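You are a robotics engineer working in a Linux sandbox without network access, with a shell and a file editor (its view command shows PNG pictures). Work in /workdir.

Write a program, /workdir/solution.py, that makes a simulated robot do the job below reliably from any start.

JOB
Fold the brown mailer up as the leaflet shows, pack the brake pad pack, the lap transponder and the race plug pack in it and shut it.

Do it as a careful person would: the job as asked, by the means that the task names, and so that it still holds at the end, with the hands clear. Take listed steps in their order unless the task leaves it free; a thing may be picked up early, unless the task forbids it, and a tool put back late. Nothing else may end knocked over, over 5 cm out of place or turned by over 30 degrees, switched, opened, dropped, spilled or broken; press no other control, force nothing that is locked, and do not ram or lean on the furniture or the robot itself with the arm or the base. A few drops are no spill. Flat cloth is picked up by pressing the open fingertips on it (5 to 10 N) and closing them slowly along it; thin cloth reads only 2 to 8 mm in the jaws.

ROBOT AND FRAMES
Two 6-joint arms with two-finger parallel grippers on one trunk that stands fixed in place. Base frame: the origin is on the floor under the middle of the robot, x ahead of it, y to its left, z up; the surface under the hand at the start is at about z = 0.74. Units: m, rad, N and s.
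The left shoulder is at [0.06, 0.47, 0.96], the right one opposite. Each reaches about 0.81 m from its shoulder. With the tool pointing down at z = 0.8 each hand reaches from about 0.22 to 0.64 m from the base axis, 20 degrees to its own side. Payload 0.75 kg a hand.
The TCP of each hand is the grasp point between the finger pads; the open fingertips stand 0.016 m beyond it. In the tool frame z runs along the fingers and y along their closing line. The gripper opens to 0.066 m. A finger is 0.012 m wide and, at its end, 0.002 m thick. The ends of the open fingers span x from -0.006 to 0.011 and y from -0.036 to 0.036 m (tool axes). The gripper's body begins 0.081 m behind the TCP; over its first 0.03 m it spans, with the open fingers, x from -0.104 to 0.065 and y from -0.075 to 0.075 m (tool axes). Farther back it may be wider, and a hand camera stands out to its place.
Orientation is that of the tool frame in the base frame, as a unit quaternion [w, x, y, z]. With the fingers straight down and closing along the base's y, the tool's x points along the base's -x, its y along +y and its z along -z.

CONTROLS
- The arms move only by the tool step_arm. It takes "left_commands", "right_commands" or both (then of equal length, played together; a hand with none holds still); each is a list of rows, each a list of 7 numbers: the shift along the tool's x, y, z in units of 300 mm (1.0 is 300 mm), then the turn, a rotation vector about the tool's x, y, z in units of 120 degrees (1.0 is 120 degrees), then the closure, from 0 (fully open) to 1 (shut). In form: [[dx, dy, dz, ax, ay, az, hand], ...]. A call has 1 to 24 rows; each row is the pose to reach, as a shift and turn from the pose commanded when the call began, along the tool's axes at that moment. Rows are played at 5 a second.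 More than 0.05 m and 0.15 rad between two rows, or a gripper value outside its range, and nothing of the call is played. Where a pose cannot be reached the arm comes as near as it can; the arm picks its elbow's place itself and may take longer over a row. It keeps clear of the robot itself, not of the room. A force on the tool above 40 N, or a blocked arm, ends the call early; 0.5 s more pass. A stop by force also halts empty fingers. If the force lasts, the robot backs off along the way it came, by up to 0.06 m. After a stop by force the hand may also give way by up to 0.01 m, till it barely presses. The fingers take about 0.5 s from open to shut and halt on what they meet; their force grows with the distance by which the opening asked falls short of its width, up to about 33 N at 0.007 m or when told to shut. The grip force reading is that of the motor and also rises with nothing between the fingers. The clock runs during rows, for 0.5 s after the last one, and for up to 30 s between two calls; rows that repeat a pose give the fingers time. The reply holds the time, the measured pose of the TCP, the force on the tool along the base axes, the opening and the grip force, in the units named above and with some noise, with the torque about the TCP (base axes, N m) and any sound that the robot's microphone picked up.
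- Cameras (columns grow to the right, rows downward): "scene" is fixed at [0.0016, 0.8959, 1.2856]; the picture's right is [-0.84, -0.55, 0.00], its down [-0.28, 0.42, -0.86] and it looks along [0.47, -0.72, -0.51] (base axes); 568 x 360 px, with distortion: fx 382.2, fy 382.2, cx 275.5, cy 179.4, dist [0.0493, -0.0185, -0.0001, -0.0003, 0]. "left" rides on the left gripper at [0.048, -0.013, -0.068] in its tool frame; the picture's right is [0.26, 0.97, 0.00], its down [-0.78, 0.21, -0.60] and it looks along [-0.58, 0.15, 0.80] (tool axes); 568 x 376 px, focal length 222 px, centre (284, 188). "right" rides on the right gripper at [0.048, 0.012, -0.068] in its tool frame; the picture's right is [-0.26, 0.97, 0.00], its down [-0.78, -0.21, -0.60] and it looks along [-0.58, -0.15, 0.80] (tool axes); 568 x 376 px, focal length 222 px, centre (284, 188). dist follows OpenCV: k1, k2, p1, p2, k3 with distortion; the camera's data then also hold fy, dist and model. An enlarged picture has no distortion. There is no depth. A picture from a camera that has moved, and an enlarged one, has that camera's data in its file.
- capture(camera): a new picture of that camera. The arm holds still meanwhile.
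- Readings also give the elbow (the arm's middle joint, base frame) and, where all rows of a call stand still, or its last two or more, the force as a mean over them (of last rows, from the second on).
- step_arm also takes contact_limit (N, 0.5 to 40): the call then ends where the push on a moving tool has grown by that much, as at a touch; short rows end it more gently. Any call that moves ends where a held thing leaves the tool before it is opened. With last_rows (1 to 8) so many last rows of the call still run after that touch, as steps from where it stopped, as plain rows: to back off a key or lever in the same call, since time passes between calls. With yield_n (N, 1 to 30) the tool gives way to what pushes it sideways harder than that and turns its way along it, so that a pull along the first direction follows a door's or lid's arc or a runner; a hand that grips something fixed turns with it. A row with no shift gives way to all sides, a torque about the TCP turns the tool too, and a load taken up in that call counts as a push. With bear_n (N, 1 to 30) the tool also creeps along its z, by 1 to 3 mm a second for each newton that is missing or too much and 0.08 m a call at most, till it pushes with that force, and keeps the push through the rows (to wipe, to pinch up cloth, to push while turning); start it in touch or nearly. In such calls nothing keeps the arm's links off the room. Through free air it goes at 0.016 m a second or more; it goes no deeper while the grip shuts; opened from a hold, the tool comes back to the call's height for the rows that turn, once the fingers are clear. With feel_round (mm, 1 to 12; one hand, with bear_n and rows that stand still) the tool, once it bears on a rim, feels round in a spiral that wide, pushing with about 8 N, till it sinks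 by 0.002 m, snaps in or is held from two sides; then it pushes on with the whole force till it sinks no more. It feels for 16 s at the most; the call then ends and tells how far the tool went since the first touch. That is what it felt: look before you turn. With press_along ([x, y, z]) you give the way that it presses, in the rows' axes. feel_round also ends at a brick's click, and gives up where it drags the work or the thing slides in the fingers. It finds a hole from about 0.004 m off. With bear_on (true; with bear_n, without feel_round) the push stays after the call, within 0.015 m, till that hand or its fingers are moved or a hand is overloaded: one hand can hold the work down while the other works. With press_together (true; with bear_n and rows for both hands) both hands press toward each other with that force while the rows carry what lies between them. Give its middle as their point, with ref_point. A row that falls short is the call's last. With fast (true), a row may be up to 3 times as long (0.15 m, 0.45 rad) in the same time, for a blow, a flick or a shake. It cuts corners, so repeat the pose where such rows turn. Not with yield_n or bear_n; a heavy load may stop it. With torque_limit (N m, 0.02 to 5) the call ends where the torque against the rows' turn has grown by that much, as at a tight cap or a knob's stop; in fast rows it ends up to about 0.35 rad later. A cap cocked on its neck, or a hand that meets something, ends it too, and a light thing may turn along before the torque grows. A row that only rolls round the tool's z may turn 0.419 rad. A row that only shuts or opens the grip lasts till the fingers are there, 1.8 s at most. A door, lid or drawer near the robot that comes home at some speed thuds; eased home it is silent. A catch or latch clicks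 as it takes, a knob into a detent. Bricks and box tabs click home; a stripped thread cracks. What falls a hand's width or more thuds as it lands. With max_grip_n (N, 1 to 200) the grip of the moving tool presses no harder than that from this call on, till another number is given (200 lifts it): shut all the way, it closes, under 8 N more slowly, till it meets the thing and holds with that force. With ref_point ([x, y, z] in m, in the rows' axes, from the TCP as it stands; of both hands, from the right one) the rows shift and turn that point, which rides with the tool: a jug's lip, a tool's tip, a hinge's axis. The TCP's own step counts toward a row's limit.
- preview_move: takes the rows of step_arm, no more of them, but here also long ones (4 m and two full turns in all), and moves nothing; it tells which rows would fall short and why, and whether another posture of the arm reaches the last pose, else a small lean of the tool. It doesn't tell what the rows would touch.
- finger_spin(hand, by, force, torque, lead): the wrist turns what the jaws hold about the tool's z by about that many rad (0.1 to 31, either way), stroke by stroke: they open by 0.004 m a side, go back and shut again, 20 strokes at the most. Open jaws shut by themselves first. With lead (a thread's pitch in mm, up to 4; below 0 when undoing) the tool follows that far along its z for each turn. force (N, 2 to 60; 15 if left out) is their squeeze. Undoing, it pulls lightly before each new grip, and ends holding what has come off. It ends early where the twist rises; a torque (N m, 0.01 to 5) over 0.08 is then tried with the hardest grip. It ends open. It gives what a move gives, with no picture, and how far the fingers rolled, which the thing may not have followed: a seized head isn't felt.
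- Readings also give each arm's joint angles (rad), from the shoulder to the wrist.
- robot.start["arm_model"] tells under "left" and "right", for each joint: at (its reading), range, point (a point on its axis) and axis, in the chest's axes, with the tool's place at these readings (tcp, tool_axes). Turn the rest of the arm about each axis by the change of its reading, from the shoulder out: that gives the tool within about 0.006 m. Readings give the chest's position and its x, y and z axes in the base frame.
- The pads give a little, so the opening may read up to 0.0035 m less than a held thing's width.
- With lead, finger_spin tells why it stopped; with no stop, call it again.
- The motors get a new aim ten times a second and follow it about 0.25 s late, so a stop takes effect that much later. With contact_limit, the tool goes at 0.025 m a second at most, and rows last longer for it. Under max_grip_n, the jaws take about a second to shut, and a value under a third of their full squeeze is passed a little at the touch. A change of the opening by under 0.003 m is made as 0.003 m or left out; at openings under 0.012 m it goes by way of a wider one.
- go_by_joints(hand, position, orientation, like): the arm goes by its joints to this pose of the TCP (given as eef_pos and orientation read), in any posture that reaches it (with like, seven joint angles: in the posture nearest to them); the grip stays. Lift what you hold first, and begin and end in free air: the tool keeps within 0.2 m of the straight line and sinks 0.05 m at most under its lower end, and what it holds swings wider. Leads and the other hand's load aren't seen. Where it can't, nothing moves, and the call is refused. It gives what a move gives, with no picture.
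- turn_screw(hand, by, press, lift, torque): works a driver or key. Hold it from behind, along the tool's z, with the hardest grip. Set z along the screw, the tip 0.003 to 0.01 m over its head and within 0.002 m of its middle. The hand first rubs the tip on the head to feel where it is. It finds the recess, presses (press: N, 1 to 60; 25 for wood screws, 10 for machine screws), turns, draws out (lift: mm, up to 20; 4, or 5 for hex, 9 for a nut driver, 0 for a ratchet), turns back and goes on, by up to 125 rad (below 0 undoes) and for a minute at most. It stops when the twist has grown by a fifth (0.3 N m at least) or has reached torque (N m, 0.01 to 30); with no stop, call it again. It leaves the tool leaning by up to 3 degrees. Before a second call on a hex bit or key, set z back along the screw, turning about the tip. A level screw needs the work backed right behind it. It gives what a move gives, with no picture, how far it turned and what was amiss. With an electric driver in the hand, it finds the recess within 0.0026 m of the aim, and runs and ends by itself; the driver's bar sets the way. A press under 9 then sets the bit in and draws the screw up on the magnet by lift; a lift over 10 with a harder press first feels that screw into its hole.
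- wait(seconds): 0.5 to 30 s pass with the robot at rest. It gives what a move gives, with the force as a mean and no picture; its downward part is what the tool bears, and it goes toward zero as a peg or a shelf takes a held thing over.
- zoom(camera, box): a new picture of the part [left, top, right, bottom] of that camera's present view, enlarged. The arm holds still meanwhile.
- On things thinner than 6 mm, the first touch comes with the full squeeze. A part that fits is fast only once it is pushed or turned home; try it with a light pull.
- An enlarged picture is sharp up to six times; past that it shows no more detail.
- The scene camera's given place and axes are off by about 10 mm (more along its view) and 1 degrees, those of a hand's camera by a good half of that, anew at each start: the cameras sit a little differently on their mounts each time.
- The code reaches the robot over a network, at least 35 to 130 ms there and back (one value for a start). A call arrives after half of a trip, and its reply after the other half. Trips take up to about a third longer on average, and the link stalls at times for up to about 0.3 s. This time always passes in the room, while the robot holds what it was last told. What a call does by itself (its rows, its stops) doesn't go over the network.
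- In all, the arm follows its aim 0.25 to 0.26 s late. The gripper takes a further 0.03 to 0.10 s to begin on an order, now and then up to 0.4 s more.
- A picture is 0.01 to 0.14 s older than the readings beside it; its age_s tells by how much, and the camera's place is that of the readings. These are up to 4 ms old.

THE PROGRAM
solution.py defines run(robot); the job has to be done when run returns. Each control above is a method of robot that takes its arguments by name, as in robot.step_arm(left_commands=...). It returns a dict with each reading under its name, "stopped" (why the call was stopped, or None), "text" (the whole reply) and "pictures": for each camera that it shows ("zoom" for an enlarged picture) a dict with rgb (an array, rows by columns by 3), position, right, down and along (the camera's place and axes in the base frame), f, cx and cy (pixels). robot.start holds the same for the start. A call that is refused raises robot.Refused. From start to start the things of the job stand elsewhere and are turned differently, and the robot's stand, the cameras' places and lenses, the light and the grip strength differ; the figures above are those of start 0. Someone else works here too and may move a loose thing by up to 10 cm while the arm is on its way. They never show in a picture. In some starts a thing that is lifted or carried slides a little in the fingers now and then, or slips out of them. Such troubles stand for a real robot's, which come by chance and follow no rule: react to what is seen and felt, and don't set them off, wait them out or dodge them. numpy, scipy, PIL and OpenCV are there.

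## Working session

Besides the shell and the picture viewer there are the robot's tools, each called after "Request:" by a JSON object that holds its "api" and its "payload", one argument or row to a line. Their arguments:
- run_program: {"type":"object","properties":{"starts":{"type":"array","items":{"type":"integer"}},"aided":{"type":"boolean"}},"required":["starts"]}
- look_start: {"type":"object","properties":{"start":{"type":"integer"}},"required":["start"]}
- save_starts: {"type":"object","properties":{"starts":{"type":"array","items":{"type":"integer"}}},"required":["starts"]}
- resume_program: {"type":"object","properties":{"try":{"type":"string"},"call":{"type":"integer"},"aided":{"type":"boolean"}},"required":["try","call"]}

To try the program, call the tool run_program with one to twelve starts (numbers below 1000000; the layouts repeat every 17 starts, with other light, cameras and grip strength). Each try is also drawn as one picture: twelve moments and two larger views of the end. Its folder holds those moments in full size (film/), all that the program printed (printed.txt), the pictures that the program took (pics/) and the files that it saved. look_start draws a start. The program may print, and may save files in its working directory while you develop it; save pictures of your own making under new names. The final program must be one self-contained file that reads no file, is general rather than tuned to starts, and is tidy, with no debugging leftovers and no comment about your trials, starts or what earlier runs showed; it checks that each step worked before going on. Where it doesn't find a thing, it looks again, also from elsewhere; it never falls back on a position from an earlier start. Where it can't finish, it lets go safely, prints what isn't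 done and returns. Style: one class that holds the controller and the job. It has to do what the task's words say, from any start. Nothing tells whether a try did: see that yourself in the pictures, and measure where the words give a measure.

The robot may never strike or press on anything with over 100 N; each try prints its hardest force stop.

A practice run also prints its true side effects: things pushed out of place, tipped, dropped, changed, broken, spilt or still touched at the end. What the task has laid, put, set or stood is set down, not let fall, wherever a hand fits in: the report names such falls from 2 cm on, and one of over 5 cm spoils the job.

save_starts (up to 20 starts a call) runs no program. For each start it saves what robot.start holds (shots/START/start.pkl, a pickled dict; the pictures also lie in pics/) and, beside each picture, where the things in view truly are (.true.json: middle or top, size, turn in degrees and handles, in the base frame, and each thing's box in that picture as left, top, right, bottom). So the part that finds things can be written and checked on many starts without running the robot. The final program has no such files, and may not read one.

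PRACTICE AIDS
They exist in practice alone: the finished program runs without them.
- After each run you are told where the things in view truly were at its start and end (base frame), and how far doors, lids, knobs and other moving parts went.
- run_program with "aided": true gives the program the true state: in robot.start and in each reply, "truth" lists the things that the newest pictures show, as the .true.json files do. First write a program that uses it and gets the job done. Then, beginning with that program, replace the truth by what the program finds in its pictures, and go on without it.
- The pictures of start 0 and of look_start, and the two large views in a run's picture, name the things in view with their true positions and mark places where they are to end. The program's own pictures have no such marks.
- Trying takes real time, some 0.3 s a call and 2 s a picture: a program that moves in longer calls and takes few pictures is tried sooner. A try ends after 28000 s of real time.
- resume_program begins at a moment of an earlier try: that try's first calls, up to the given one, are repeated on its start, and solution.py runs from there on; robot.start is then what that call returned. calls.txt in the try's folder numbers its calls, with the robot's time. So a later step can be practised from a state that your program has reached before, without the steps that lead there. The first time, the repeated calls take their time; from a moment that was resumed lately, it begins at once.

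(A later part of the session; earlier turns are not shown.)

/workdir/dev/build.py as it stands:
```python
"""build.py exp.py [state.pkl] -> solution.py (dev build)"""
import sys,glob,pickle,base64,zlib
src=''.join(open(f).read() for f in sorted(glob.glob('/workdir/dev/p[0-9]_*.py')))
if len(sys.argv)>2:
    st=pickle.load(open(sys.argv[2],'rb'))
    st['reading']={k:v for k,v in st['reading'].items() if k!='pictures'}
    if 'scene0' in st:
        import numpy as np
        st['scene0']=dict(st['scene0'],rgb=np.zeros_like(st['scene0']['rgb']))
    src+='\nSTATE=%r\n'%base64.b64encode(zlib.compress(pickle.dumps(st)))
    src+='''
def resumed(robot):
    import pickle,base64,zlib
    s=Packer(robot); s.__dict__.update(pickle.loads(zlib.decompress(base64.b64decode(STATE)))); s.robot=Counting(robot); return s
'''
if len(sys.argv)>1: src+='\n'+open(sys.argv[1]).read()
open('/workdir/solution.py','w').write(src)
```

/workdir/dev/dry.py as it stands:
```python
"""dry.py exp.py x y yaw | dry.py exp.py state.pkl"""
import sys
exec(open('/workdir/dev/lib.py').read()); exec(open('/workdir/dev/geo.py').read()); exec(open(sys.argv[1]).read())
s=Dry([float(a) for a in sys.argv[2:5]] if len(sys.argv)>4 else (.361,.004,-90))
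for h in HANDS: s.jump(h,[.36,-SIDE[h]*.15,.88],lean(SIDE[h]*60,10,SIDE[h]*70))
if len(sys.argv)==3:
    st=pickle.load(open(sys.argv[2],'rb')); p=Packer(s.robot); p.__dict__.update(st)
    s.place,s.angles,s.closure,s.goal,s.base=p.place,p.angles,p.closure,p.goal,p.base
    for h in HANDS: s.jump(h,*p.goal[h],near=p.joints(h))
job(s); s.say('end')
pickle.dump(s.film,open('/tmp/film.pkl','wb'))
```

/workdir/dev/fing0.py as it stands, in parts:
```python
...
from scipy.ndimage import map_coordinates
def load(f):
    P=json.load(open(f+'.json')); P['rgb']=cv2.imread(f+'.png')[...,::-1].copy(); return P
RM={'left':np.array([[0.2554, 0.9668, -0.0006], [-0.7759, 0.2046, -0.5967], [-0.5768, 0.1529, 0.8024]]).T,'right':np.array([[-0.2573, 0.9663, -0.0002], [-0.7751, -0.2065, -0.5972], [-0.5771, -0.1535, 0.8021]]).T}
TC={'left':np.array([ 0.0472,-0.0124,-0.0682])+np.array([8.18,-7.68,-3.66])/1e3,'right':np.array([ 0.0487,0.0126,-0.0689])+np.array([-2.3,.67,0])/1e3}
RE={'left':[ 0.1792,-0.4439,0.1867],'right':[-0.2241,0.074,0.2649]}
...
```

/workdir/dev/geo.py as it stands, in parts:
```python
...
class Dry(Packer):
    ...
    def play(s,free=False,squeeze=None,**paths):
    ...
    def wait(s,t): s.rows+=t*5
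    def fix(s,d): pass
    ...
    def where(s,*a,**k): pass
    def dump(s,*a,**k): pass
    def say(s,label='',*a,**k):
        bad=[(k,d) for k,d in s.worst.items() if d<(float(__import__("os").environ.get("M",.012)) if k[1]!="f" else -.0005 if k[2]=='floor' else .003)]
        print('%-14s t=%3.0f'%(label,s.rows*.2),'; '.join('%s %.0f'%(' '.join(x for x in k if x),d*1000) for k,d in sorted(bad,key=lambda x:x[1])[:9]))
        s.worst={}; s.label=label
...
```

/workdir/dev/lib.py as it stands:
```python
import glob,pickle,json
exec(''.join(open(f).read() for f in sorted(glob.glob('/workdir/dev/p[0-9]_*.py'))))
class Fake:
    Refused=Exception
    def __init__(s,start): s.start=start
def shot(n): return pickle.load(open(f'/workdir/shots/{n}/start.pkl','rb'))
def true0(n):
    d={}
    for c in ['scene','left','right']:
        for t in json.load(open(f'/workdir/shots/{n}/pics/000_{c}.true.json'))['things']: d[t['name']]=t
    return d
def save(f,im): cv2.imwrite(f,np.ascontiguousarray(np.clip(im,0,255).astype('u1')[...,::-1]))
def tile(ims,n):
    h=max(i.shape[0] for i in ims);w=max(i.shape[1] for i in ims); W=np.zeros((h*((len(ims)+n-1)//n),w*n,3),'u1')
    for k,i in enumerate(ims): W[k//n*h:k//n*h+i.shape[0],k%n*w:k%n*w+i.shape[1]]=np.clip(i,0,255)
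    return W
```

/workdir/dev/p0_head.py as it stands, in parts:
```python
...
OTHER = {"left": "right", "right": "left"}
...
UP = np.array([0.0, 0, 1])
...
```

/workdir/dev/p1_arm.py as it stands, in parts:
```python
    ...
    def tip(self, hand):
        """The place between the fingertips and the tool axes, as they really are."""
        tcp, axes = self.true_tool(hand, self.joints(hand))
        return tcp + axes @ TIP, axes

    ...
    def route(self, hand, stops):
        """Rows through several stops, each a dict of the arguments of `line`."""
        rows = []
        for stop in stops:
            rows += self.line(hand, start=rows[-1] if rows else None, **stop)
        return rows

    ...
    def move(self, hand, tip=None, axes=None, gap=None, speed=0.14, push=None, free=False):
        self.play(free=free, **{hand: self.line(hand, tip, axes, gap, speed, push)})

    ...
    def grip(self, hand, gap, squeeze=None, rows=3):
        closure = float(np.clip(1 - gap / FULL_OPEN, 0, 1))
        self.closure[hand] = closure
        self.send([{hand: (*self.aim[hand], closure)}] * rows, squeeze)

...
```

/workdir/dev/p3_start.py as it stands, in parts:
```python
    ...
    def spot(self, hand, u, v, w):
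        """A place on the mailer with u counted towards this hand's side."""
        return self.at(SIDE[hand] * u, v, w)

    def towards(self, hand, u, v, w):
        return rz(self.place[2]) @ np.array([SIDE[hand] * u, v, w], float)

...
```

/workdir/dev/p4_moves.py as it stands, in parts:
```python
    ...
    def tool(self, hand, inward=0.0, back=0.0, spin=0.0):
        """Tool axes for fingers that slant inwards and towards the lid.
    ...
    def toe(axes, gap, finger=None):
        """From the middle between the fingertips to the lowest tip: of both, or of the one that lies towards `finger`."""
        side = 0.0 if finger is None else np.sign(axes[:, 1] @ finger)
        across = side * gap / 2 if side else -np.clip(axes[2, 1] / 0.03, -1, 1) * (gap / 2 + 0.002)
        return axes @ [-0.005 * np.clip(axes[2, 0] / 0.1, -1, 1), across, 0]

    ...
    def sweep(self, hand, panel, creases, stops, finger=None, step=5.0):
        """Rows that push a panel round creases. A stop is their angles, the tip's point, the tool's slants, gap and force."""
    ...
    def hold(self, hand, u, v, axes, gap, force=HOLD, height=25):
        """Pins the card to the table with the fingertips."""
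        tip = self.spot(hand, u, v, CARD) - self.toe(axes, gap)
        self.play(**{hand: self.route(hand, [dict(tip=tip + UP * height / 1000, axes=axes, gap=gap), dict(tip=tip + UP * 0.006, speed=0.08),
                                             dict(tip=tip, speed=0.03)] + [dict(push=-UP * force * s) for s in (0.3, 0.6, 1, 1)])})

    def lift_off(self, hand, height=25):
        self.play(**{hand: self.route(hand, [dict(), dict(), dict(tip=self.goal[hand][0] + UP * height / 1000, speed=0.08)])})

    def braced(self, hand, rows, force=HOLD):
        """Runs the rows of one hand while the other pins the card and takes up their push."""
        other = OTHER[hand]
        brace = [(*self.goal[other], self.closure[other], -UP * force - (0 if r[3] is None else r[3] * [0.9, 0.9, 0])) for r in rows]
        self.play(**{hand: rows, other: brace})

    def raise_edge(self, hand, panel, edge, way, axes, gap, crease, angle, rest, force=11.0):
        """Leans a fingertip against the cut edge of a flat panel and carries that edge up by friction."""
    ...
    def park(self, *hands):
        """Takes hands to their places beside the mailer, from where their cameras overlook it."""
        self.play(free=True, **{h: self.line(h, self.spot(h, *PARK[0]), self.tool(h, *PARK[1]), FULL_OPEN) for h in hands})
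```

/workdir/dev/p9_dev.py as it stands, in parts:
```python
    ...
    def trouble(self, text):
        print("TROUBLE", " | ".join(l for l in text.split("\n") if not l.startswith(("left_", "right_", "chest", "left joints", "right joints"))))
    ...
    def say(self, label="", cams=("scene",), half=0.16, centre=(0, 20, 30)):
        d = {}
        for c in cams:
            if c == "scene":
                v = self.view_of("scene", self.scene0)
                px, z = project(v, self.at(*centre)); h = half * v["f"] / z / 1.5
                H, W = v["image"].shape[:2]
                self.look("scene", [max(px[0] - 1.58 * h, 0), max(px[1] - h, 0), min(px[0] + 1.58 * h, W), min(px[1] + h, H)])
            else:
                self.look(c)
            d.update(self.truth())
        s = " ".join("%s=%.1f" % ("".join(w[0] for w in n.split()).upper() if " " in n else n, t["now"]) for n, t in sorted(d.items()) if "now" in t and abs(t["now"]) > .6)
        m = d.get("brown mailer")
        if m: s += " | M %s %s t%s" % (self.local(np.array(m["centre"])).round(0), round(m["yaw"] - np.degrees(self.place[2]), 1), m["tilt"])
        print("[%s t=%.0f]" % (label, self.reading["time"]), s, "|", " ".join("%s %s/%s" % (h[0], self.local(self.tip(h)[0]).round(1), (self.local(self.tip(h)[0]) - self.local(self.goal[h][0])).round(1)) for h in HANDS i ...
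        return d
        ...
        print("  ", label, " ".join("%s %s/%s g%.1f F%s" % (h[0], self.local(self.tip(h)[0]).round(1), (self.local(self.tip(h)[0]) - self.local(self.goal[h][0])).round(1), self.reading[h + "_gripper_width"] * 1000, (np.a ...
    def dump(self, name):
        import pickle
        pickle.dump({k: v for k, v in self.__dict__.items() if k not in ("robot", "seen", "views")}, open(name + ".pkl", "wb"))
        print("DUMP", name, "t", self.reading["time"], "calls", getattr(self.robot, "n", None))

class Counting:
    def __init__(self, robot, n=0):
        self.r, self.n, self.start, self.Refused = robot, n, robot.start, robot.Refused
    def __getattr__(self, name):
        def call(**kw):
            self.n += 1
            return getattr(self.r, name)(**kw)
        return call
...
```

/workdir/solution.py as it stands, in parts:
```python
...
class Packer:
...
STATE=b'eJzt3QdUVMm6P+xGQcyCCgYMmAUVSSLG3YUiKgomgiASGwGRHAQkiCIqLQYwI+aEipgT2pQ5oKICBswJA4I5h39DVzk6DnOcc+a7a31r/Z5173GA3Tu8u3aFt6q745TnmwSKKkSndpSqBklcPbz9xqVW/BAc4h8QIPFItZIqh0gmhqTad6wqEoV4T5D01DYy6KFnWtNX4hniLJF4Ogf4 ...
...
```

View /tmp/a.png

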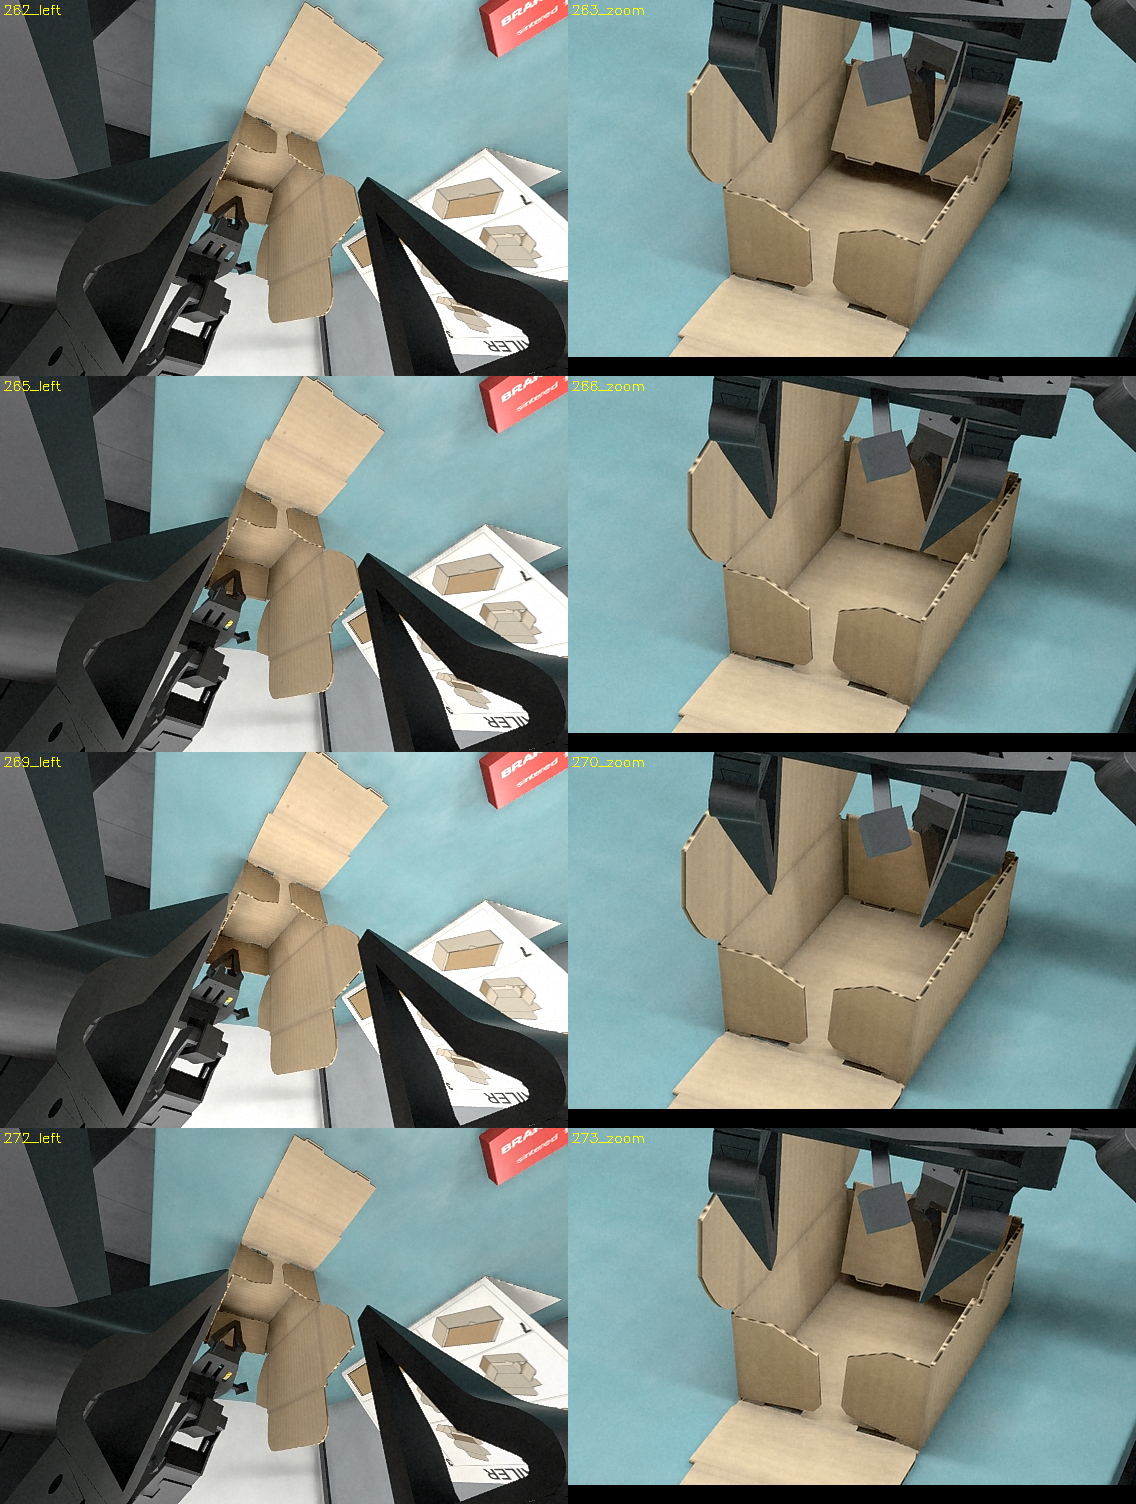

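```bash
cd /workdir && cat > dev/e12.py <<'EOF'
L,R='left','right'
def click(s,h):
    o=OTHER[h]; w=h+' '; V=-6; C=[w+n for n in ('outer','top','inner')]; I=w+'inner'; out=s.towards(h,1,0,0)
    P=(-6,12,-90); st=[((90,62,23),(187,V),(38,11,-31),0,3.5),((90,65,23),(192,V),P,0,3.5),((90,65,23),(192,V),P,.066,3.5),((90,88,25),(192,V),P,.062,3.5),((90,90,45),(190,V),P,.038,3.5),((90,90,70),(188,V),(-3,12,-90),.022,2)]
    s.play(**{h:s.sweep(h,I,C,st[:2])})
    s.play(**{h:s.sweep(h,I,C,st[1:3],-out)})
    s.play(**{h:[(*r[:3],r[3]*UP) for r in s.sweep(h,I,C,st[2:],-out)]}); s.say('down',cams=(o,))
    s.move(h,s.spot(h,85,V,29),s.tool(h,0,12,-90),gap=.007); s.grip(h,.007); s.where('near',h); s.say('near',cams=(o,))
    for f in (8,14,20,26):
        s.play(**{h:[(*s.goal[h],s.closure[h],-UP*f)]*3}); s.where('push %d'%f,h); s.trouble(s.reading['text']); s.say('push',cams=('scene',))
    s.angles.update(zip(C,(90,90,90)))
    s.move(h,s.tip(h)[0])
    s.grip(h,.035); s.say('let go',cams=(o,'scene'))
    s.move(h,s.goal[h][0]-s.goal[h][1][:,2]*.08); s.park(h); s.fix(s.say('side',cams=(h,o))); s.dump('side')
def job(s):
    click(s,'right')
def run(robot):
    s=resumed(robot); job(s)
EOF
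python3 dev/dry.py dev/e12.py runs/037_start5/over.pkl 2>&1 | grep -v TROUBLE; python3 dev/build.py dev/e12.py runs/037_start5/over.pkl
```

```text
down           t= 10 r f right inner -0; r f right outer 1; r f right top 2; r rail tuck 6
near           t= 11 r f right inner -5; r f right front ear -3; r f right outer -1; r f right top 2
push           t= 12 r f right inner -5; r f right front ear -3; r f right outer -1; r f right top 2
push           t= 14 r f right inner -5; r f right front ear -3; r f right outer -1; r f right top 2
push           t= 15 r f right inner -5; r f right front ear -3; r f right outer -1; r f right top 2
push           t= 16 r f right inner -5; r f right front ear -3; r f right outer -1; r f right top 2
let go         t= 18 r f right front ear -3; r f right inner -1; r f right outer -1; r f right top 2
side           t= 22 
end            t= 22 
```

Request:
{"api": "resume_program", "payload": {
  "try": "037_start5",
  "call": 211,
  "aided": true
}}

```text
start 5: the program ran to its end; ended at 381 s after 23 calls; force stops 0; side effects: none; picture: runs/038_start5/film.png
truly, at the start (base frame, m): brown mailer middle [0.361, 0.004, 0.741], turned -90.0 degrees; brake pad pack middle [0.498, 0.306, 0.748], turned 74.0 degrees; brown mailer inside top [0.365, 0.004, 0.743], turned -90.0 degrees; lap transponder middle [0.56, -0.348, 0.749], turned 84.0 degrees; race plug pack middle [0.412, -0.36, 0.751], turned 53.0 degrees; brown mailer left outer wall middle [0.362, 0.122, 0.741], turned to -0.0 degrees (shut 90.0, open 0.0); brown mailer left front ear middle [0.28, 0.113, 0.741], turned to -0.0 degrees (shut 90.0, open 0.0); brown mailer front wall middle [0.278, 0.005, 0.741], turned to 0.0 degrees (shut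 90.0, open 0.0); brown mailer left wall top middle [0.363, 0.155, 0.741], turned to 0.0 degrees (shut 90.0, open 0.0); brown mailer left back ear middle [0.444, 0.112, 0.741], turned to 0.0 degrees (shut 90.0, open 0.0); brown mailer back wall middle [0.445, 0.003, 0.741], turned to -0.0 degrees (shut 90.0, open 0.0); brown mailer left inner wall middle [0.363, 0.187, 0.741], turned to 0.0 degrees (shut 90.0, open 0.0); brown mailer right outer wall middle [0.361, -0.114, 0.741], turned to -0.0 degrees (shut 90.0, open 0.0); brown mailer right front ear middle [0.279, -0.104, 0.741], turned to -0.0 degrees (shut 90.0, open 0.0); brown mailer left lid wing middle [0.528, 0.101, 0.741], turned to 0.0 degrees (shut 90.0, open 0.0); brown mailer lid middle [0.527, 0.003, 0.741], turned to -0.0 degrees (shut 90.0, open 0.0)
truly, at the end (base frame, m): brown mailer middle [0.371, -0.002, 0.741], turned -90.0 degrees; brake pad pack middle [0.498, 0.306, 0.748], turned 74.0 degrees; brown mailer inside top [0.375, -0.002, 0.743], turned -90.0 degrees; race plug pack middle [0.412, -0.36, 0.751], turned 53.0 degrees; brown mailer left lid wing middle [0.424, 0.096, 0.853], turned to 0.0 degrees (shut 90.0, open 0.0); brown mailer right lid wing middle [0.424, -0.101, 0.853], turned to 0.1 degrees (shut 90.0, open 0.0); brown mailer right wall top middle [0.371, -0.087, 0.801], turned to 80.3 degrees (shut 90.0, open 0.0); brown mailer right front ear middle [0.34, -0.087, 0.77], turned to 89.5 degrees (shut 90.0, open 0.0); brown mailer left front ear middle [0.34, 0.079, 0.77], turned to 99.8 degrees (shut 90.0, open 0.0); brown mailer left inner wall middle [0.372, 0.181, 0.742], turned to 0.4 degrees (shut 90.0, open 0.0); brown mailer right outer wall middle [0.371,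 -0.091, 0.771], turned to 89.6 degrees (shut 90.0, open 0.0); brown mailer right inner wall middle [0.371, -0.084, 0.773], turned to 98.9 degrees (shut 90.0, open 0.0); brown mailer left wall top middle [0.372, 0.149, 0.742], turned to -0.4 degrees (shut 90.0, open 0.0); brown mailer left outer wall middle [0.371, 0.116, 0.742], turned to 0.2 degrees (shut 90.0, open 0.0); brown mailer right back ear middle [0.402, -0.087, 0.77], turned to 89.5 degrees (shut 90.0, open 0.0); brown mailer left back ear middle [0.403, 0.082, 0.77], turned to 90.9 degrees (shut 90.0, open 0.0)
truly, parts that move: brown mailer left outer wall turns from 90 (shut) to 0 (open) degrees: -0 at the start, -0 to 0.2 on the way, 0.2 at the end; brown mailer left front ear turns from 90 (shut) to 0 (open) degrees: -0 at the start, -0 to 100.2 on the way, 99.8 at the end; brown mailer front wall turns from 90 (shut) to 0 (open) degrees: 0 at the start, 0 to 87.9 on the way, 87.9 at the end; brown mailer left wall top turns from 90 (shut) to 0 (open) degrees: 0 at the start, -0.4 to 0 on the way, -0.4 at the end; brown mailer left back ear turns from 90 (shut) to 0 (open) degrees: 0 at the start, 0 to 91.2 on the way, 90.9 at the end; brown mailer back wall turns from 90 (shut) to 0 (open) degrees: -0 at the start, -0 to 87.9 on the way, 87.9 at the end; brown mailer left inner wall turns from 90 (shut) to 0 (open) degrees: 0 at the start, 0 to 0.4 on the way, 0.4 at the end; brown mailer right outer wall turns from 90 (shut) to 0 (open) degrees: -0 at the start, -0 to 90.5 on the way, 89.6 at the end
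[down t=366] BW=84.6 FW=86.4 LFE=99.8 lid=5.6 RBE=89.3 RFE=89.3 RIW=65.2 ROW=88.9 RWT=92.9 | M [0. 2. 1.] 0.3 t0 | r [77.7 -6.5 29.7]/[-1.7 -0.4 -0. ]
   near r [83.6 -5.5 30.9]/[-1.4  0.5  1.9] g9.2 F[-6.  4. -1.]
[near t=368] BW=84.6 FW=86.4 LFE=99.8 lid=5.6 RBE=89.5 RFE=89.5 RIW=109.9 ROW=89.9 RWT=70.1 | M [0. 2. 1.] 0.3 t0 | r [83.6 -5.5 30.9]/[-1.4  0.5  1.9]
   push 8 r [83.6 -5.4 30.4]/[-1.4  0.6  1.4] g8.8 F[ 9. -4. 10.]
TROUBLE time: 369.0
[push t=369] BW=84.6 FW=86.4 LFE=99.8 lid=5.6 RBE=89.5 RFE=89.5 RIW=103.8 ROW=89.7 RWT=76.4 | M [0. 2. 1.] 0.3 t0 | r [83.6 -5.4 30.4]/[-1.4  0.6  1.4]
   push 14 r [84.  -5.5 28.3]/[-1.   0.5 -0.7] g8.8 F[ 3. -2. 14.] heard
TROUBLE time: 370.2 | heard: click, click
[push t=370] BW=86.9 FW=86.9 LFE=99.8 lid=5.6 RBE=89.5 RFE=89.5 RIW=99.7 ROW=89.6 RWT=80.7 | M [0. 2. 2.] 0.3 t0 | r [84.  -5.5 28.3]/[-1.   0.5 -0.7]
   push 20 r [84.1 -6.3 23.6]/[-0.9 -0.3 -5.4] g8.8 F[ 2. -1. 12.]
TROUBLE time: 371.5
[push t=372] BW=87.4 FW=87.4 LFE=99.8 lid=5.6 RBE=89.5 RFE=89.5 RIW=99.7 ROW=89.7 RWT=80.7 | M [1. 2. 2.] 0.3 t0 | r [84.1 -6.3 23.6]/[-0.9 -0.3 -5.4]
   push 26 r [85.  -7.5 19.6]/[ 0.  -1.5 -9.4] g8.8 F[-5.  4. 13.]
TROUBLE time: 372.8
[push t=373] BW=87.6 FW=87.5 LFE=99.8 lid=5.5 RBE=89.5 RFE=89.5 RIW=99.7 ROW=89.7 RWT=80.7 | M [1. 2. 2.] 0.3 t0 | r [85.  -7.5 19.6]/[ 0.  -1.5 -9.4]
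[let go t=375] BW=87.9 FW=87.9 LFE=99.8 lid=5.5 RBE=89.5 RFE=89.5 RIW=98.9 ROW=89.6 RWT=80.3 | M [1. 2. 1.] 0.3 t0 | r [84.1 -7.6 18.3]/[-0.9 -0.  -1.4]
[side t=380] LBE=90.9 LFE=99.8 RBE=89.5 RFE=89.5 RIW=98.9 ROW=89.6 RWT=80.3 | M [1. 2. 1.] 0.3 t0 | 
DUMP side t 380.4 calls 23
```

```bash
cd /workdir
cat > dev/e13.py <<'EOF'
L,R='left','right'
def side(s,h):
    o=OTHER[h]; w=h+' '; H=s.tool(o,10,18,-86); V=-8; C=[w+n for n in ('outer','top','inner')]; I=w+'inner'; out=s.towards(h,1,0,0)
    s.move(o,s.spot(o,60,-35,110),H,0); s.move(o,s.spot(o,42,-24,60)); s.hold(o,33,V,H,0)
    s.fix(s.say('held',cams=(h,)))
    A=s.tool(h,15,0,90)
    s.raise_edge(h,I,(210.5,V),(-1,0),A,.066,I,40,12,force=13)
    s.move(h,s.goal[h][0]+UP*.02)
    s.angles[I]=9
    s.fix(s.say('bent',cams=(h,)))
    V=-6
    T=(45,0,90); A=s.tool(h,*T); toe=s.toe(A,.066,out)
    s.play(**{h:s.route(h,[dict(tip=s.spot(h,222,V,25)-toe,axes=A,gap=.066),dict(tip=s.spot(h,220,V,6)-toe,speed=.06),dict(tip=s.spot(h,219,V,2.4)-toe,speed=.025),dict(tip=s.spot(h,203,V,2.4)-toe,speed=.03,push=-2*out)])})
    s.say('under',cams=(h,))
    st=[((1,1,7),(201,V),T,.066,1),((10,6,15),(197,V),T,.066,1.4),((48,6,18),(194,V),T,.066,1.4)]
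    s.braced(h,s.sweep(h,I,C,st,out)); s.wait(2); s.say('48',cams=(h,))
    s.braced(h,s.sweep(h,I,C,[st[-1],((12,0,5),(196,V),T,.066,0)],out,8))
    s.angles.update(zip(C,(20,2,8)))
    s.move(h,s.goal[h][0]+out*.04)
    s.fix(s.say('rest',cams=(h,)))
    a=[s.angles[n] for n in C]
    st=[((a[0]-8,*a[1:]),(197,V),(47,0,0),0,0),((45,6,18),(192,V),(48,0,0),0,1.4),((90,8,20),(190,V),(38,8,-22),0,1.6),((90,62,23),(187,V),(38,11,-31),0,3.5)]
    rows=s.sweep(h,I,C,st[:3])
    s.play(**{h:s.route(h,[dict(tip=rows[0][0]+out*.035+UP*.012,axes=rows[0][1],gap=0),dict(tip=rows[0][0],speed=.06)])})
    s.braced(h,rows)
    s.braced(h,s.sweep(h,I,C,st[2:])); s.say('over',cams=(h,))
    s.lift_off(o,10); s.move(o,s.spot(o,50,-12,72),s.tool(o,32,12,-70)); s.move(o,s.spot(o,120,-30,100)); s.park(o)
    s.say('free',cams=(o,))
    P=(-6,12,-90); st=[((90,62,23),(187,V),(38,11,-31),0,3.5),((90,65,23),(192,V),P,0,3.5),((90,65,23),(192,V),P,.066,3.5),((90,88,25),(192,V),P,.062,3.5),((90,90,45),(190,V),P,.038,3.5),((90,90,70),(188,V),(-3,12,-90),.022,2)]
    s.play(**{h:s.sweep(h,I,C,st[:2])})
    s.play(**{h:s.sweep(h,I,C,st[1:3],-out)})
    s.play(**{h:[(*r[:3],r[3]*UP) for r in s.sweep(h,I,C,st[2:],-out)]}); s.say('down',cams=(o,))
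    s.move(h,s.spot(h,85,V,29),s.tool(h,0,12,-90),gap=.007); s.grip(h,.007)
    for f in (14,20):
        s.play(**{h:[(*s.goal[h],s.closure[h],-UP*f)]*3}); s.where('push %d'%f,h); s.trouble(s.reading['text'])
    s.angles.update(zip(C,(90,80,99)))
    s.move(h,s.tip(h)[0])
    s.grip(h,.035); s.say('let go',cams=(o,))
    s.move(h,s.goal[h][0]-s.goal[h][1][:,2]*.08); s.park(h); s.fix(s.say('side',cams=(h,o,'scene'))); s.dump('box')
def job(s):
    side(s,'left')
def run(robot):
    s=resumed(robot); job(s)
EOF
python3 dev/dry.py dev/e13.py runs/038_start5/side.pkl 2>&1 | grep -v TROUBLE; python3 dev/build.py dev/e13.py runs/038_start5/side.pkl
```

```text
held           t=  7 
raised         t= 18 l f left inner -1
bent           t= 22 l f left inner -1
under          t= 24 l f left inner 0
48             t= 30 l f left inner -1
rest           t= 33 l f left inner -0
over           t= 45 l f left inner -0; r rail left inner 8; hands Lf+ Rrail 11
free           t= 52 l f left inner 1; hands Lf+ Rrail 11
down           t= 62 l f left inner -0; l f left outer 1; l f left top 2; l rail tuck 6
let go         t= 67 l f left inner -5; l f left front ear -5; l f left outer -1; l f left top 2
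side           t= 72 
end            t= 72 
```

Request:
{"api": "resume_program", "payload": {
  "try": "038_start5",
  "call": 234,
  "aided": true
}}

```text
start 5: the program ran to its end; ended at 462 s after 49 calls; force stops 0; side effects: none; picture: runs/039_start5/film.png
truly, at the start (base frame, m): brown mailer middle [0.361, 0.004, 0.741], turned -90.0 degrees; brake pad pack middle [0.498, 0.306, 0.748], turned 74.0 degrees; brown mailer inside top [0.365, 0.004, 0.743], turned -90.0 degrees; lap transponder middle [0.56, -0.348, 0.749], turned 84.0 degrees; race plug pack middle [0.412, -0.36, 0.751], turned 53.0 degrees; brown mailer left outer wall middle [0.362, 0.122, 0.741], turned to -0.0 degrees (shut 90.0, open 0.0); brown mailer left front ear middle [0.28, 0.113, 0.741], turned to -0.0 degrees (shut 90.0, open 0.0); brown mailer front wall middle [0.278, 0.005, 0.741], turned to 0.0 degrees (shut 90.0, open 0.0); brown mailer left wall top middle [0.363, 0.155, 0.741], turned to 0.0 degrees (shut 90.0, open 0.0); brown mailer left back ear middle [0.444, 0.112, 0.741], turned to 0.0 degrees (shut 90.0, open 0.0); brown mailer back wall middle [0.445, 0.003, 0.741], turned to -0.0 degrees (shut 90.0, open 0.0); brown mailer left inner wall middle [0.363, 0.187, 0.741], turned to 0.0 degrees (shut 90.0, open 0.0); brown mailer right outer wall middle [0.361, -0.114, 0.741], turned to -0.0 degrees (shut 90.0, open 0.0); brown mailer right front ear middle [0.279, -0.104, 0.741], turned to -0.0 degrees (shut 90.0, open 0.0); brown mailer left lid wing middle [0.528, 0.101, 0.741], turned to 0.0 degrees (shut 90.0, open 0.0); brown mailer lid middle [0.527, 0.003, 0.741], turned to -0.0 degrees (shut 90.0, open 0.0)
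truly, at the end (base frame, m): brown mailer middle [0.358, -0.016, 0.741], turned -89.0 degrees; brake pad pack middle [0.498, 0.306, 0.748], turned 74.0 degrees; brown mailer inside top [0.362, -0.016, 0.743], turned -89.0 degrees; race plug pack middle [0.412, -0.36, 0.751], turned 53.0 degrees; brown mailer right lid wing middle [0.412, -0.114, 0.853], turned to 0.1 degrees (shut 90.0, open 0.0); brown mailer left lid wing middle [0.409, 0.083, 0.853], turned to 0.0 degrees (shut 90.0, open 0.0); brown mailer left wall top middle [0.356, 0.108, 0.791], turned to 51.9 degrees (shut 90.0, open 0.0); brown mailer right wall top middle [0.359, -0.101, 0.801], turned to 80.3 degrees (shut 90.0, open 0.0); brown mailer left inner wall middle [0.357, 0.08, 0.805], turned to 55.1 degrees (shut 90.0, open 0.0); brown mailer right outer wall middle [0.359, -0.105, 0.771], turned to 89.6 degrees (shut 90.0, open 0.0); brown mailer right inner wall middle [0.359, -0.098, 0.773], turned to 98.9 degrees (shut 90.0, open 0.0); brown mailer left outer wall middle [0.357, 0.091, 0.765], turned to 51.5 degrees (shut 90.0, open 0.0); brown mailer left front ear middle [0.327, 0.068, 0.769], turned to 90.4 degrees (shut 90.0, open 0.0); brown mailer right back ear middle [0.39, -0.101, 0.77], turned to 89.5 degrees (shut 90.0, open 0.0); brown mailer tuck flap middle [0.406, -0.015, 0.931], turned to 0.5 degrees (shut 90.0, open 0.0); brown mailer left back ear middle [0.388, 0.069, 0.77], turned to 89.4 degrees (shut 90.0, open 0.0)
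truly, parts that move: brown mailer left outer wall turns from 90 (shut) to 0 (open) degrees: -0 at the start, -0 to 90.5 on the way, 51.5 at the end; brown mailer left front ear turns from 90 (shut) to 0 (open) degrees: -0 at the start, -0 to 100.2 on the way, 90.4 at the end; brown mailer front wall turns from 90 (shut) to 0 (open) degrees: 0 at the start, 0 to 90.8 on the way, 90.8 at the end; brown mailer left wall top turns from 90 (shut) to 0 (open) degrees: 0 at the start, -0.4 to 98.4 on the way, 51.9 at the end; brown mailer left back ear turns from 90 (shut) to 0 (open) degrees: 0 at the start, 0 to 91.4 on the way, 89.4 at the end; brown mailer back wall turns from 90 (shut) to 0 (open) degrees: -0 at the start, -0 to 88.3 on the way, 88.3 at the end; brown mailer left inner wall turns from 90 (shut) to 0 (open) degrees: 0 at the start, 0 to 102.3 on the way, 55.1 at the end; brown mailer right outer wall turns from 90 (shut) to 0 (open) degrees: -0 at the start, -0 to 90.3 on the way, 89.6 at the end
[held t=388] BW=88.0 FW=87.9 LBE=90.9 LFE=99.8 lid=5.2 RBE=89.5 RFE=89.5 RIW=98.9 ROW=89.6 RWT=80.3 | M [ 0. -0.  1.] -1.7 t0 | r [33.4 -2.8  3.6]/[ 2.   0.4 -1.1]
[raised t=402] BW=88.0 FW=88.0 LBE=90.9 LFE=99.8 LIW=19.1 LWT=14.6 RBE=89.5 RFE=89.5 RIW=98.9 ROW=89.6 RWT=80.3 | M [0. 0. 1.] -0.7 t0 | l [-170.    -7.3   41.2]/[-3.1 -0.2 -3.8] r [31.7 -0.9  3.6]/[ 0.3  0.8 -1.1]
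[bent t=406] BW=88.1 FW=88.0 LBE=90.9 LFE=99.8 LIW=5.3 LWT=0.7 lid=5.2 RBE=89.5 RFE=89.5 RIW=98.9 ROW=89.6 RWT=80.3 | M [0. 0. 1.] -0.7 t0 | l [-188.8   -5.8   42.3]/[ 1.1  1.3 -0.2] r [31.4 -0.8  3.6]/[ 0.   0.9 -1.1]
[under t=409] BW=88.1 FW=88.0 LBE=90.9 LFE=99.8 LIW=5.5 LOW=1.5 LWT=0.9 lid=5.2 RBE=89.5 RFE=89.5 RIW=98.9 ROW=89.6 RWT=80.3 | M [0. 1. 1.] -0.7 t0 | l [-180.    -5.2   24.7]/[-0.4  0.8 -1. ] r [31.4  0.2  3.6]/[ 0.   0.9 -1.1]
[48 t=415] BW=88.1 FW=88.0 LFE=99.8 LIW=12.4 LOW=49.5 LWT=8.6 RBE=89.5 RFE=89.5 RIW=98.9 ROW=89.6 RWT=80.3 | M [0. 1. 1.] -0.7 t0 | l [-122.1   -4.7  111.7]/[-0.   1.3  0.1] r [31.5  0.2  3.6]/[ 0.1  0.8 -1. ]
[rest t=419] BW=88.1 FW=88.0 LFE=99.8 LIW=5.9 LOW=23.9 LWT=1.3 lid=5.2 RBE=89.5 RFE=89.5 RIW=98.9 ROW=89.6 RWT=80.3 | M [0. 2. 1.] -0.7 t0 | l [-210.8   -8.8   44. ]/[ 0.8 -2.1  0.4] r [31.4  0.3  3.6]/[-0.   0.9 -1. ]
[over t=431] BW=88.1 FW=88.0 LBE=90.9 LFE=99.8 LIW=17.8 LOW=88.8 LWT=70.6 RBE=89.5 RFE=89.5 RIW=98.9 ROW=89.6 RWT=80.3 | M [0. 1. 1.] -0.7 t0 | l [-51.   -5.4  68.2]/[-1.1  0.6 -2.1] r [31.5 -0.5  3.5]/[ 0.1  1.2 -1.1]
[free t=439] BW=88.1 FW=88.0 LBE=90.9 LFE=99.8 LIW=15.8 LOW=88.7 LWT=73.7 lid=5.2 RIW=98.9 RWT=80.3 | M [0. 1. 1.] -0.7 t0 | l [-51.2  -5.9  67.3]/[-1.3  0.1 -3.1]
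[down t=449] BW=88.2 FW=90.8 LBE=91.4 LFE=92.9 LIW=60.6 LOW=89.8 LWT=98.4 lid=5.1 RIW=98.9 RWT=80.3 | M [5. 0. 1.] -0.7 t0 | l [-76.4  -6.4  31.7]/[ 3.  -0.3  2. ]
   push 14 l [-81.5  -5.9  32.3]/[3.5 0.1 3.3] g14.3 F[-5. -4. 19.]
TROUBLE time: 451.9
   push 20 l [-81.5  -5.8  32.2]/[3.5 0.2 3.2] g13.9 F[-6. -7. 25.]
TROUBLE time: 453.0
[let go t=456] BW=88.2 FW=90.8 LBE=89.5 LFE=90.4 LIW=80.7 LOW=87.3 LWT=68.1 lid=5.1 RIW=98.9 RWT=80.3 | M [2. 1. 1.] -0.7 t0 | l [-79.4  -5.   33.3]/[2.1 0.9 1.1]
[side t=461] LFE=90.4 LIW=55.1 LOW=51.5 LWT=51.9 RBE=89.5 RFE=89.5 RIW=98.9 ROW=89.6 RWT=80.3 | M [ 15. -11.   1.] 1.3 t0 | 
DUMP box t 461.3 calls 49
```

```bash
cd /workdir && ls runs/039_start5/pics | grep png | tr '\n' ' '; tail -14 runs/039_start5/calls.txt | tr '\n' ';'; python3 - <<'EOF'
import cv2,glob,numpy as np
fs=sorted(glob.glob('/workdir/runs/039_start5/pics/*.png'))[-5:-3]
ims=[cv2.resize(cv2.imread(f)[60:300,170:400],None,fx=2.4,fy=2.4,interpolation=cv2.INTER_CUBIC) for f in fs]
cv2.imwrite('/tmp/a.png',np.hstack(ims))
EOF
```

```text
280_left.png 284_left.png 293_left.png 297_left.png 299_left.png 302_left.png 306_left.png 310_left.png 315_right.png 320_right.png 327_right.png 330_left.png 331_right.png 332_zoom.png 270 448.6 s step_arm;271 448.7 s capture;272 449.5 s step_arm;273 450.7 s step_arm;274 451.9 s step_arm;275 453.0 s step_arm;276 453.8 s step_arm;277 456.0 s step_arm;278 456.1 s capture;279 457.3 s step_arm;280 461.3 s step_arm;281 461.3 s capture;282 461.4 s capture;283 461.5 s zoom;
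```

View /tmp/a.png

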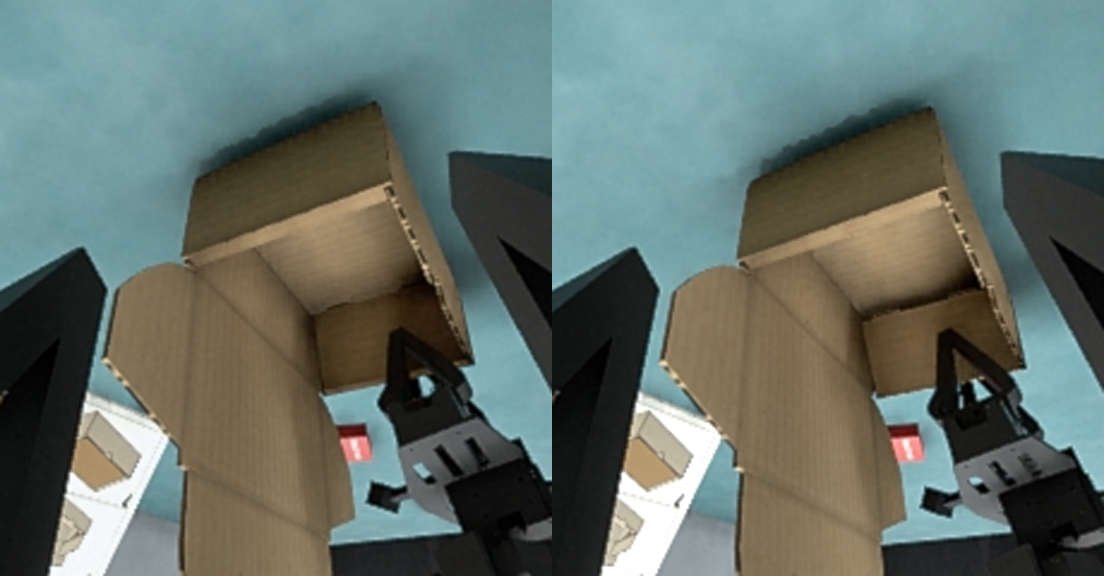

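```bash
cd /workdir && python3 - <<'EOF'
import re
p=open('dev/p9_dev.py').read()
p=p.replace('''        print("[%s t=%.0f]" % (label, self.reading["time"]), s,''','''        self.dump()
        print("[%s t=%.0f #%d]" % (label, self.reading["time"], self.robot.n), s,''')
p=p[:p.index('    def dump')]+'''    def dump(self, name=None):
        import pickle
        d = {k: v for k, v in self.__dict__.items() if k not in ("robot", "seen", "views")}
        d["calls"] = self.robot.n; d["reading"] = {k: v for k, v in self.reading.items() if k != "pictures"}
        d["scene0"] = dict(self.scene0, rgb=np.zeros((360, 568, 3), "u1")[:self.scene0["rgb"].shape[0]])
        import zlib
        open("s%d.pkl" % self.robot.n, "wb").write(zlib.compress(pickle.dumps(d)))

'''+p[p.index('class Counting'):]
p=p.replace('''if "now" in t and abs(t["now"]) > .6)''','''if "now" in t and abs(t["now"] - self.__dict__.setdefault("told", {}).get(n, 0)) > .6 and not self.told.update({n: t["now"]}))''')
open('dev/p9_dev.py','w').write(p)
open('dev/build.py','w').write('''"""build.py exp.py [state.pkl [calls]] -> solution.py (dev build)"""
import sys,glob,pickle,base64,zlib
src=''.join(open(f).read() for f in sorted(glob.glob('/workdir/dev/p[0-9]_*.py')))
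if len(sys.argv)>2:
    raw=open(sys.argv[2],'rb').read()
    st=pickle.loads(raw if raw[0]==128 else zlib.decompress(raw))
    if len(sys.argv)>3: st['calls']=int(sys.argv[3])
    st['reading']={k:v for k,v in st['reading'].items() if k!='pictures'}
    if 'scene0' in st:
        import numpy as np
        st['scene0']=dict(st['scene0'],rgb=np.zeros_like(st['scene0']['rgb']))
    src+='\\nSTATE=%r\\n'%base64.b64encode(zlib.compress(pickle.dumps(st)))
    src+=\'\'\'
def resumed(robot):
    import pickle,base64,zlib
    s=Packer(robot); s.__dict__.update(pickle.loads(zlib.decompress(base64.b64decode(STATE)))); s.robot=Counting(robot,s.calls); return s
\'\'\'
if len(sys.argv)>1: src+='\\n'+open(sys.argv[1]).read()
open('/workdir/solution.py','w').write(src)
''')
d=open('dev/dry.py').read().replace("st=pickle.load(open(sys.argv[2],'rb'))","st=load(sys.argv[2])")
open('dev/dry.py','w').write(d)
open('dev/lib.py','a').write('''def load(f):
    import zlib
    raw=open(f,'rb').read(); return pickle.loads(raw if raw[0]==128 else zlib.decompress(raw))
''')
e=open('dev/e13.py').read()
a=e.index("    P=(-6,12,-90)"); b=e.index("    s.angles.update(zip(C,(90,80,99)))")
e=e[:a]+'''    P=(-6,12,-90); st=[((90,62,23),(187,V),(38,11,-31),0,3.5),((90,65,23),(192,V),P,0,3.5),((90,65,23),(192,V),P,.066,3.5),((90,88,25),(192,V),P,.062,3.5),((90,90,45),(192,V),P,.042,3.5),((90,90,62),(198,V),(-3,12,-90),.032,2)]
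    s.play(**{h:s.sweep(h,I,C,st[:2])})
    s.play(**{h:s.sweep(h,I,C,st[1:3],-out)})
    s.play(**{h:[(*r[:3],r[3]*UP) for r in s.sweep(h,I,C,st[2:],-out)]}); s.say('down',cams=(o,))
    s.move(h,s.spot(h,75,V,28),s.tool(h,0,12,-90),speed=.02); s.say('eased',cams=(o,))
    s.play(**{h:s.route(h,[dict(tip=s.spot(h,89.5-g/2,V,28),gap=g/1000) for g in (26,20,14,7,7,7)])}); s.where('pinch',h); s.say('pinch',cams=(o,))
    for f in (14,20):
        s.play(**{h:[(*s.goal[h],s.closure[h],-UP*f)]*3}); s.where('push %d'%f,h); s.trouble(s.reading['text'])
'''+e[b:]
open('dev/e13.py','w').write(e)
EOF
python3 dev/dry.py dev/e13.py runs/038_start5/side.pkl 2>&1 | grep -v TROUBLE | tail -6; python3 dev/build.py dev/e13.py runs/038_start5/side.pkl 234
```

```text
down           t= 61 l f left inner -0; l f left outer 1; l f left top 3; l rail tuck 6
eased          t= 62 l f left outer 1; l f left inner 1
pinch          t= 64 l f left front ear -5; l f left inner -5; l f left outer -0; l f left top 1
let go         t= 68 l f left front ear -5; l f left inner -5; l f left outer 0; l f left top 1
side           t= 73 
end            t= 73 
```

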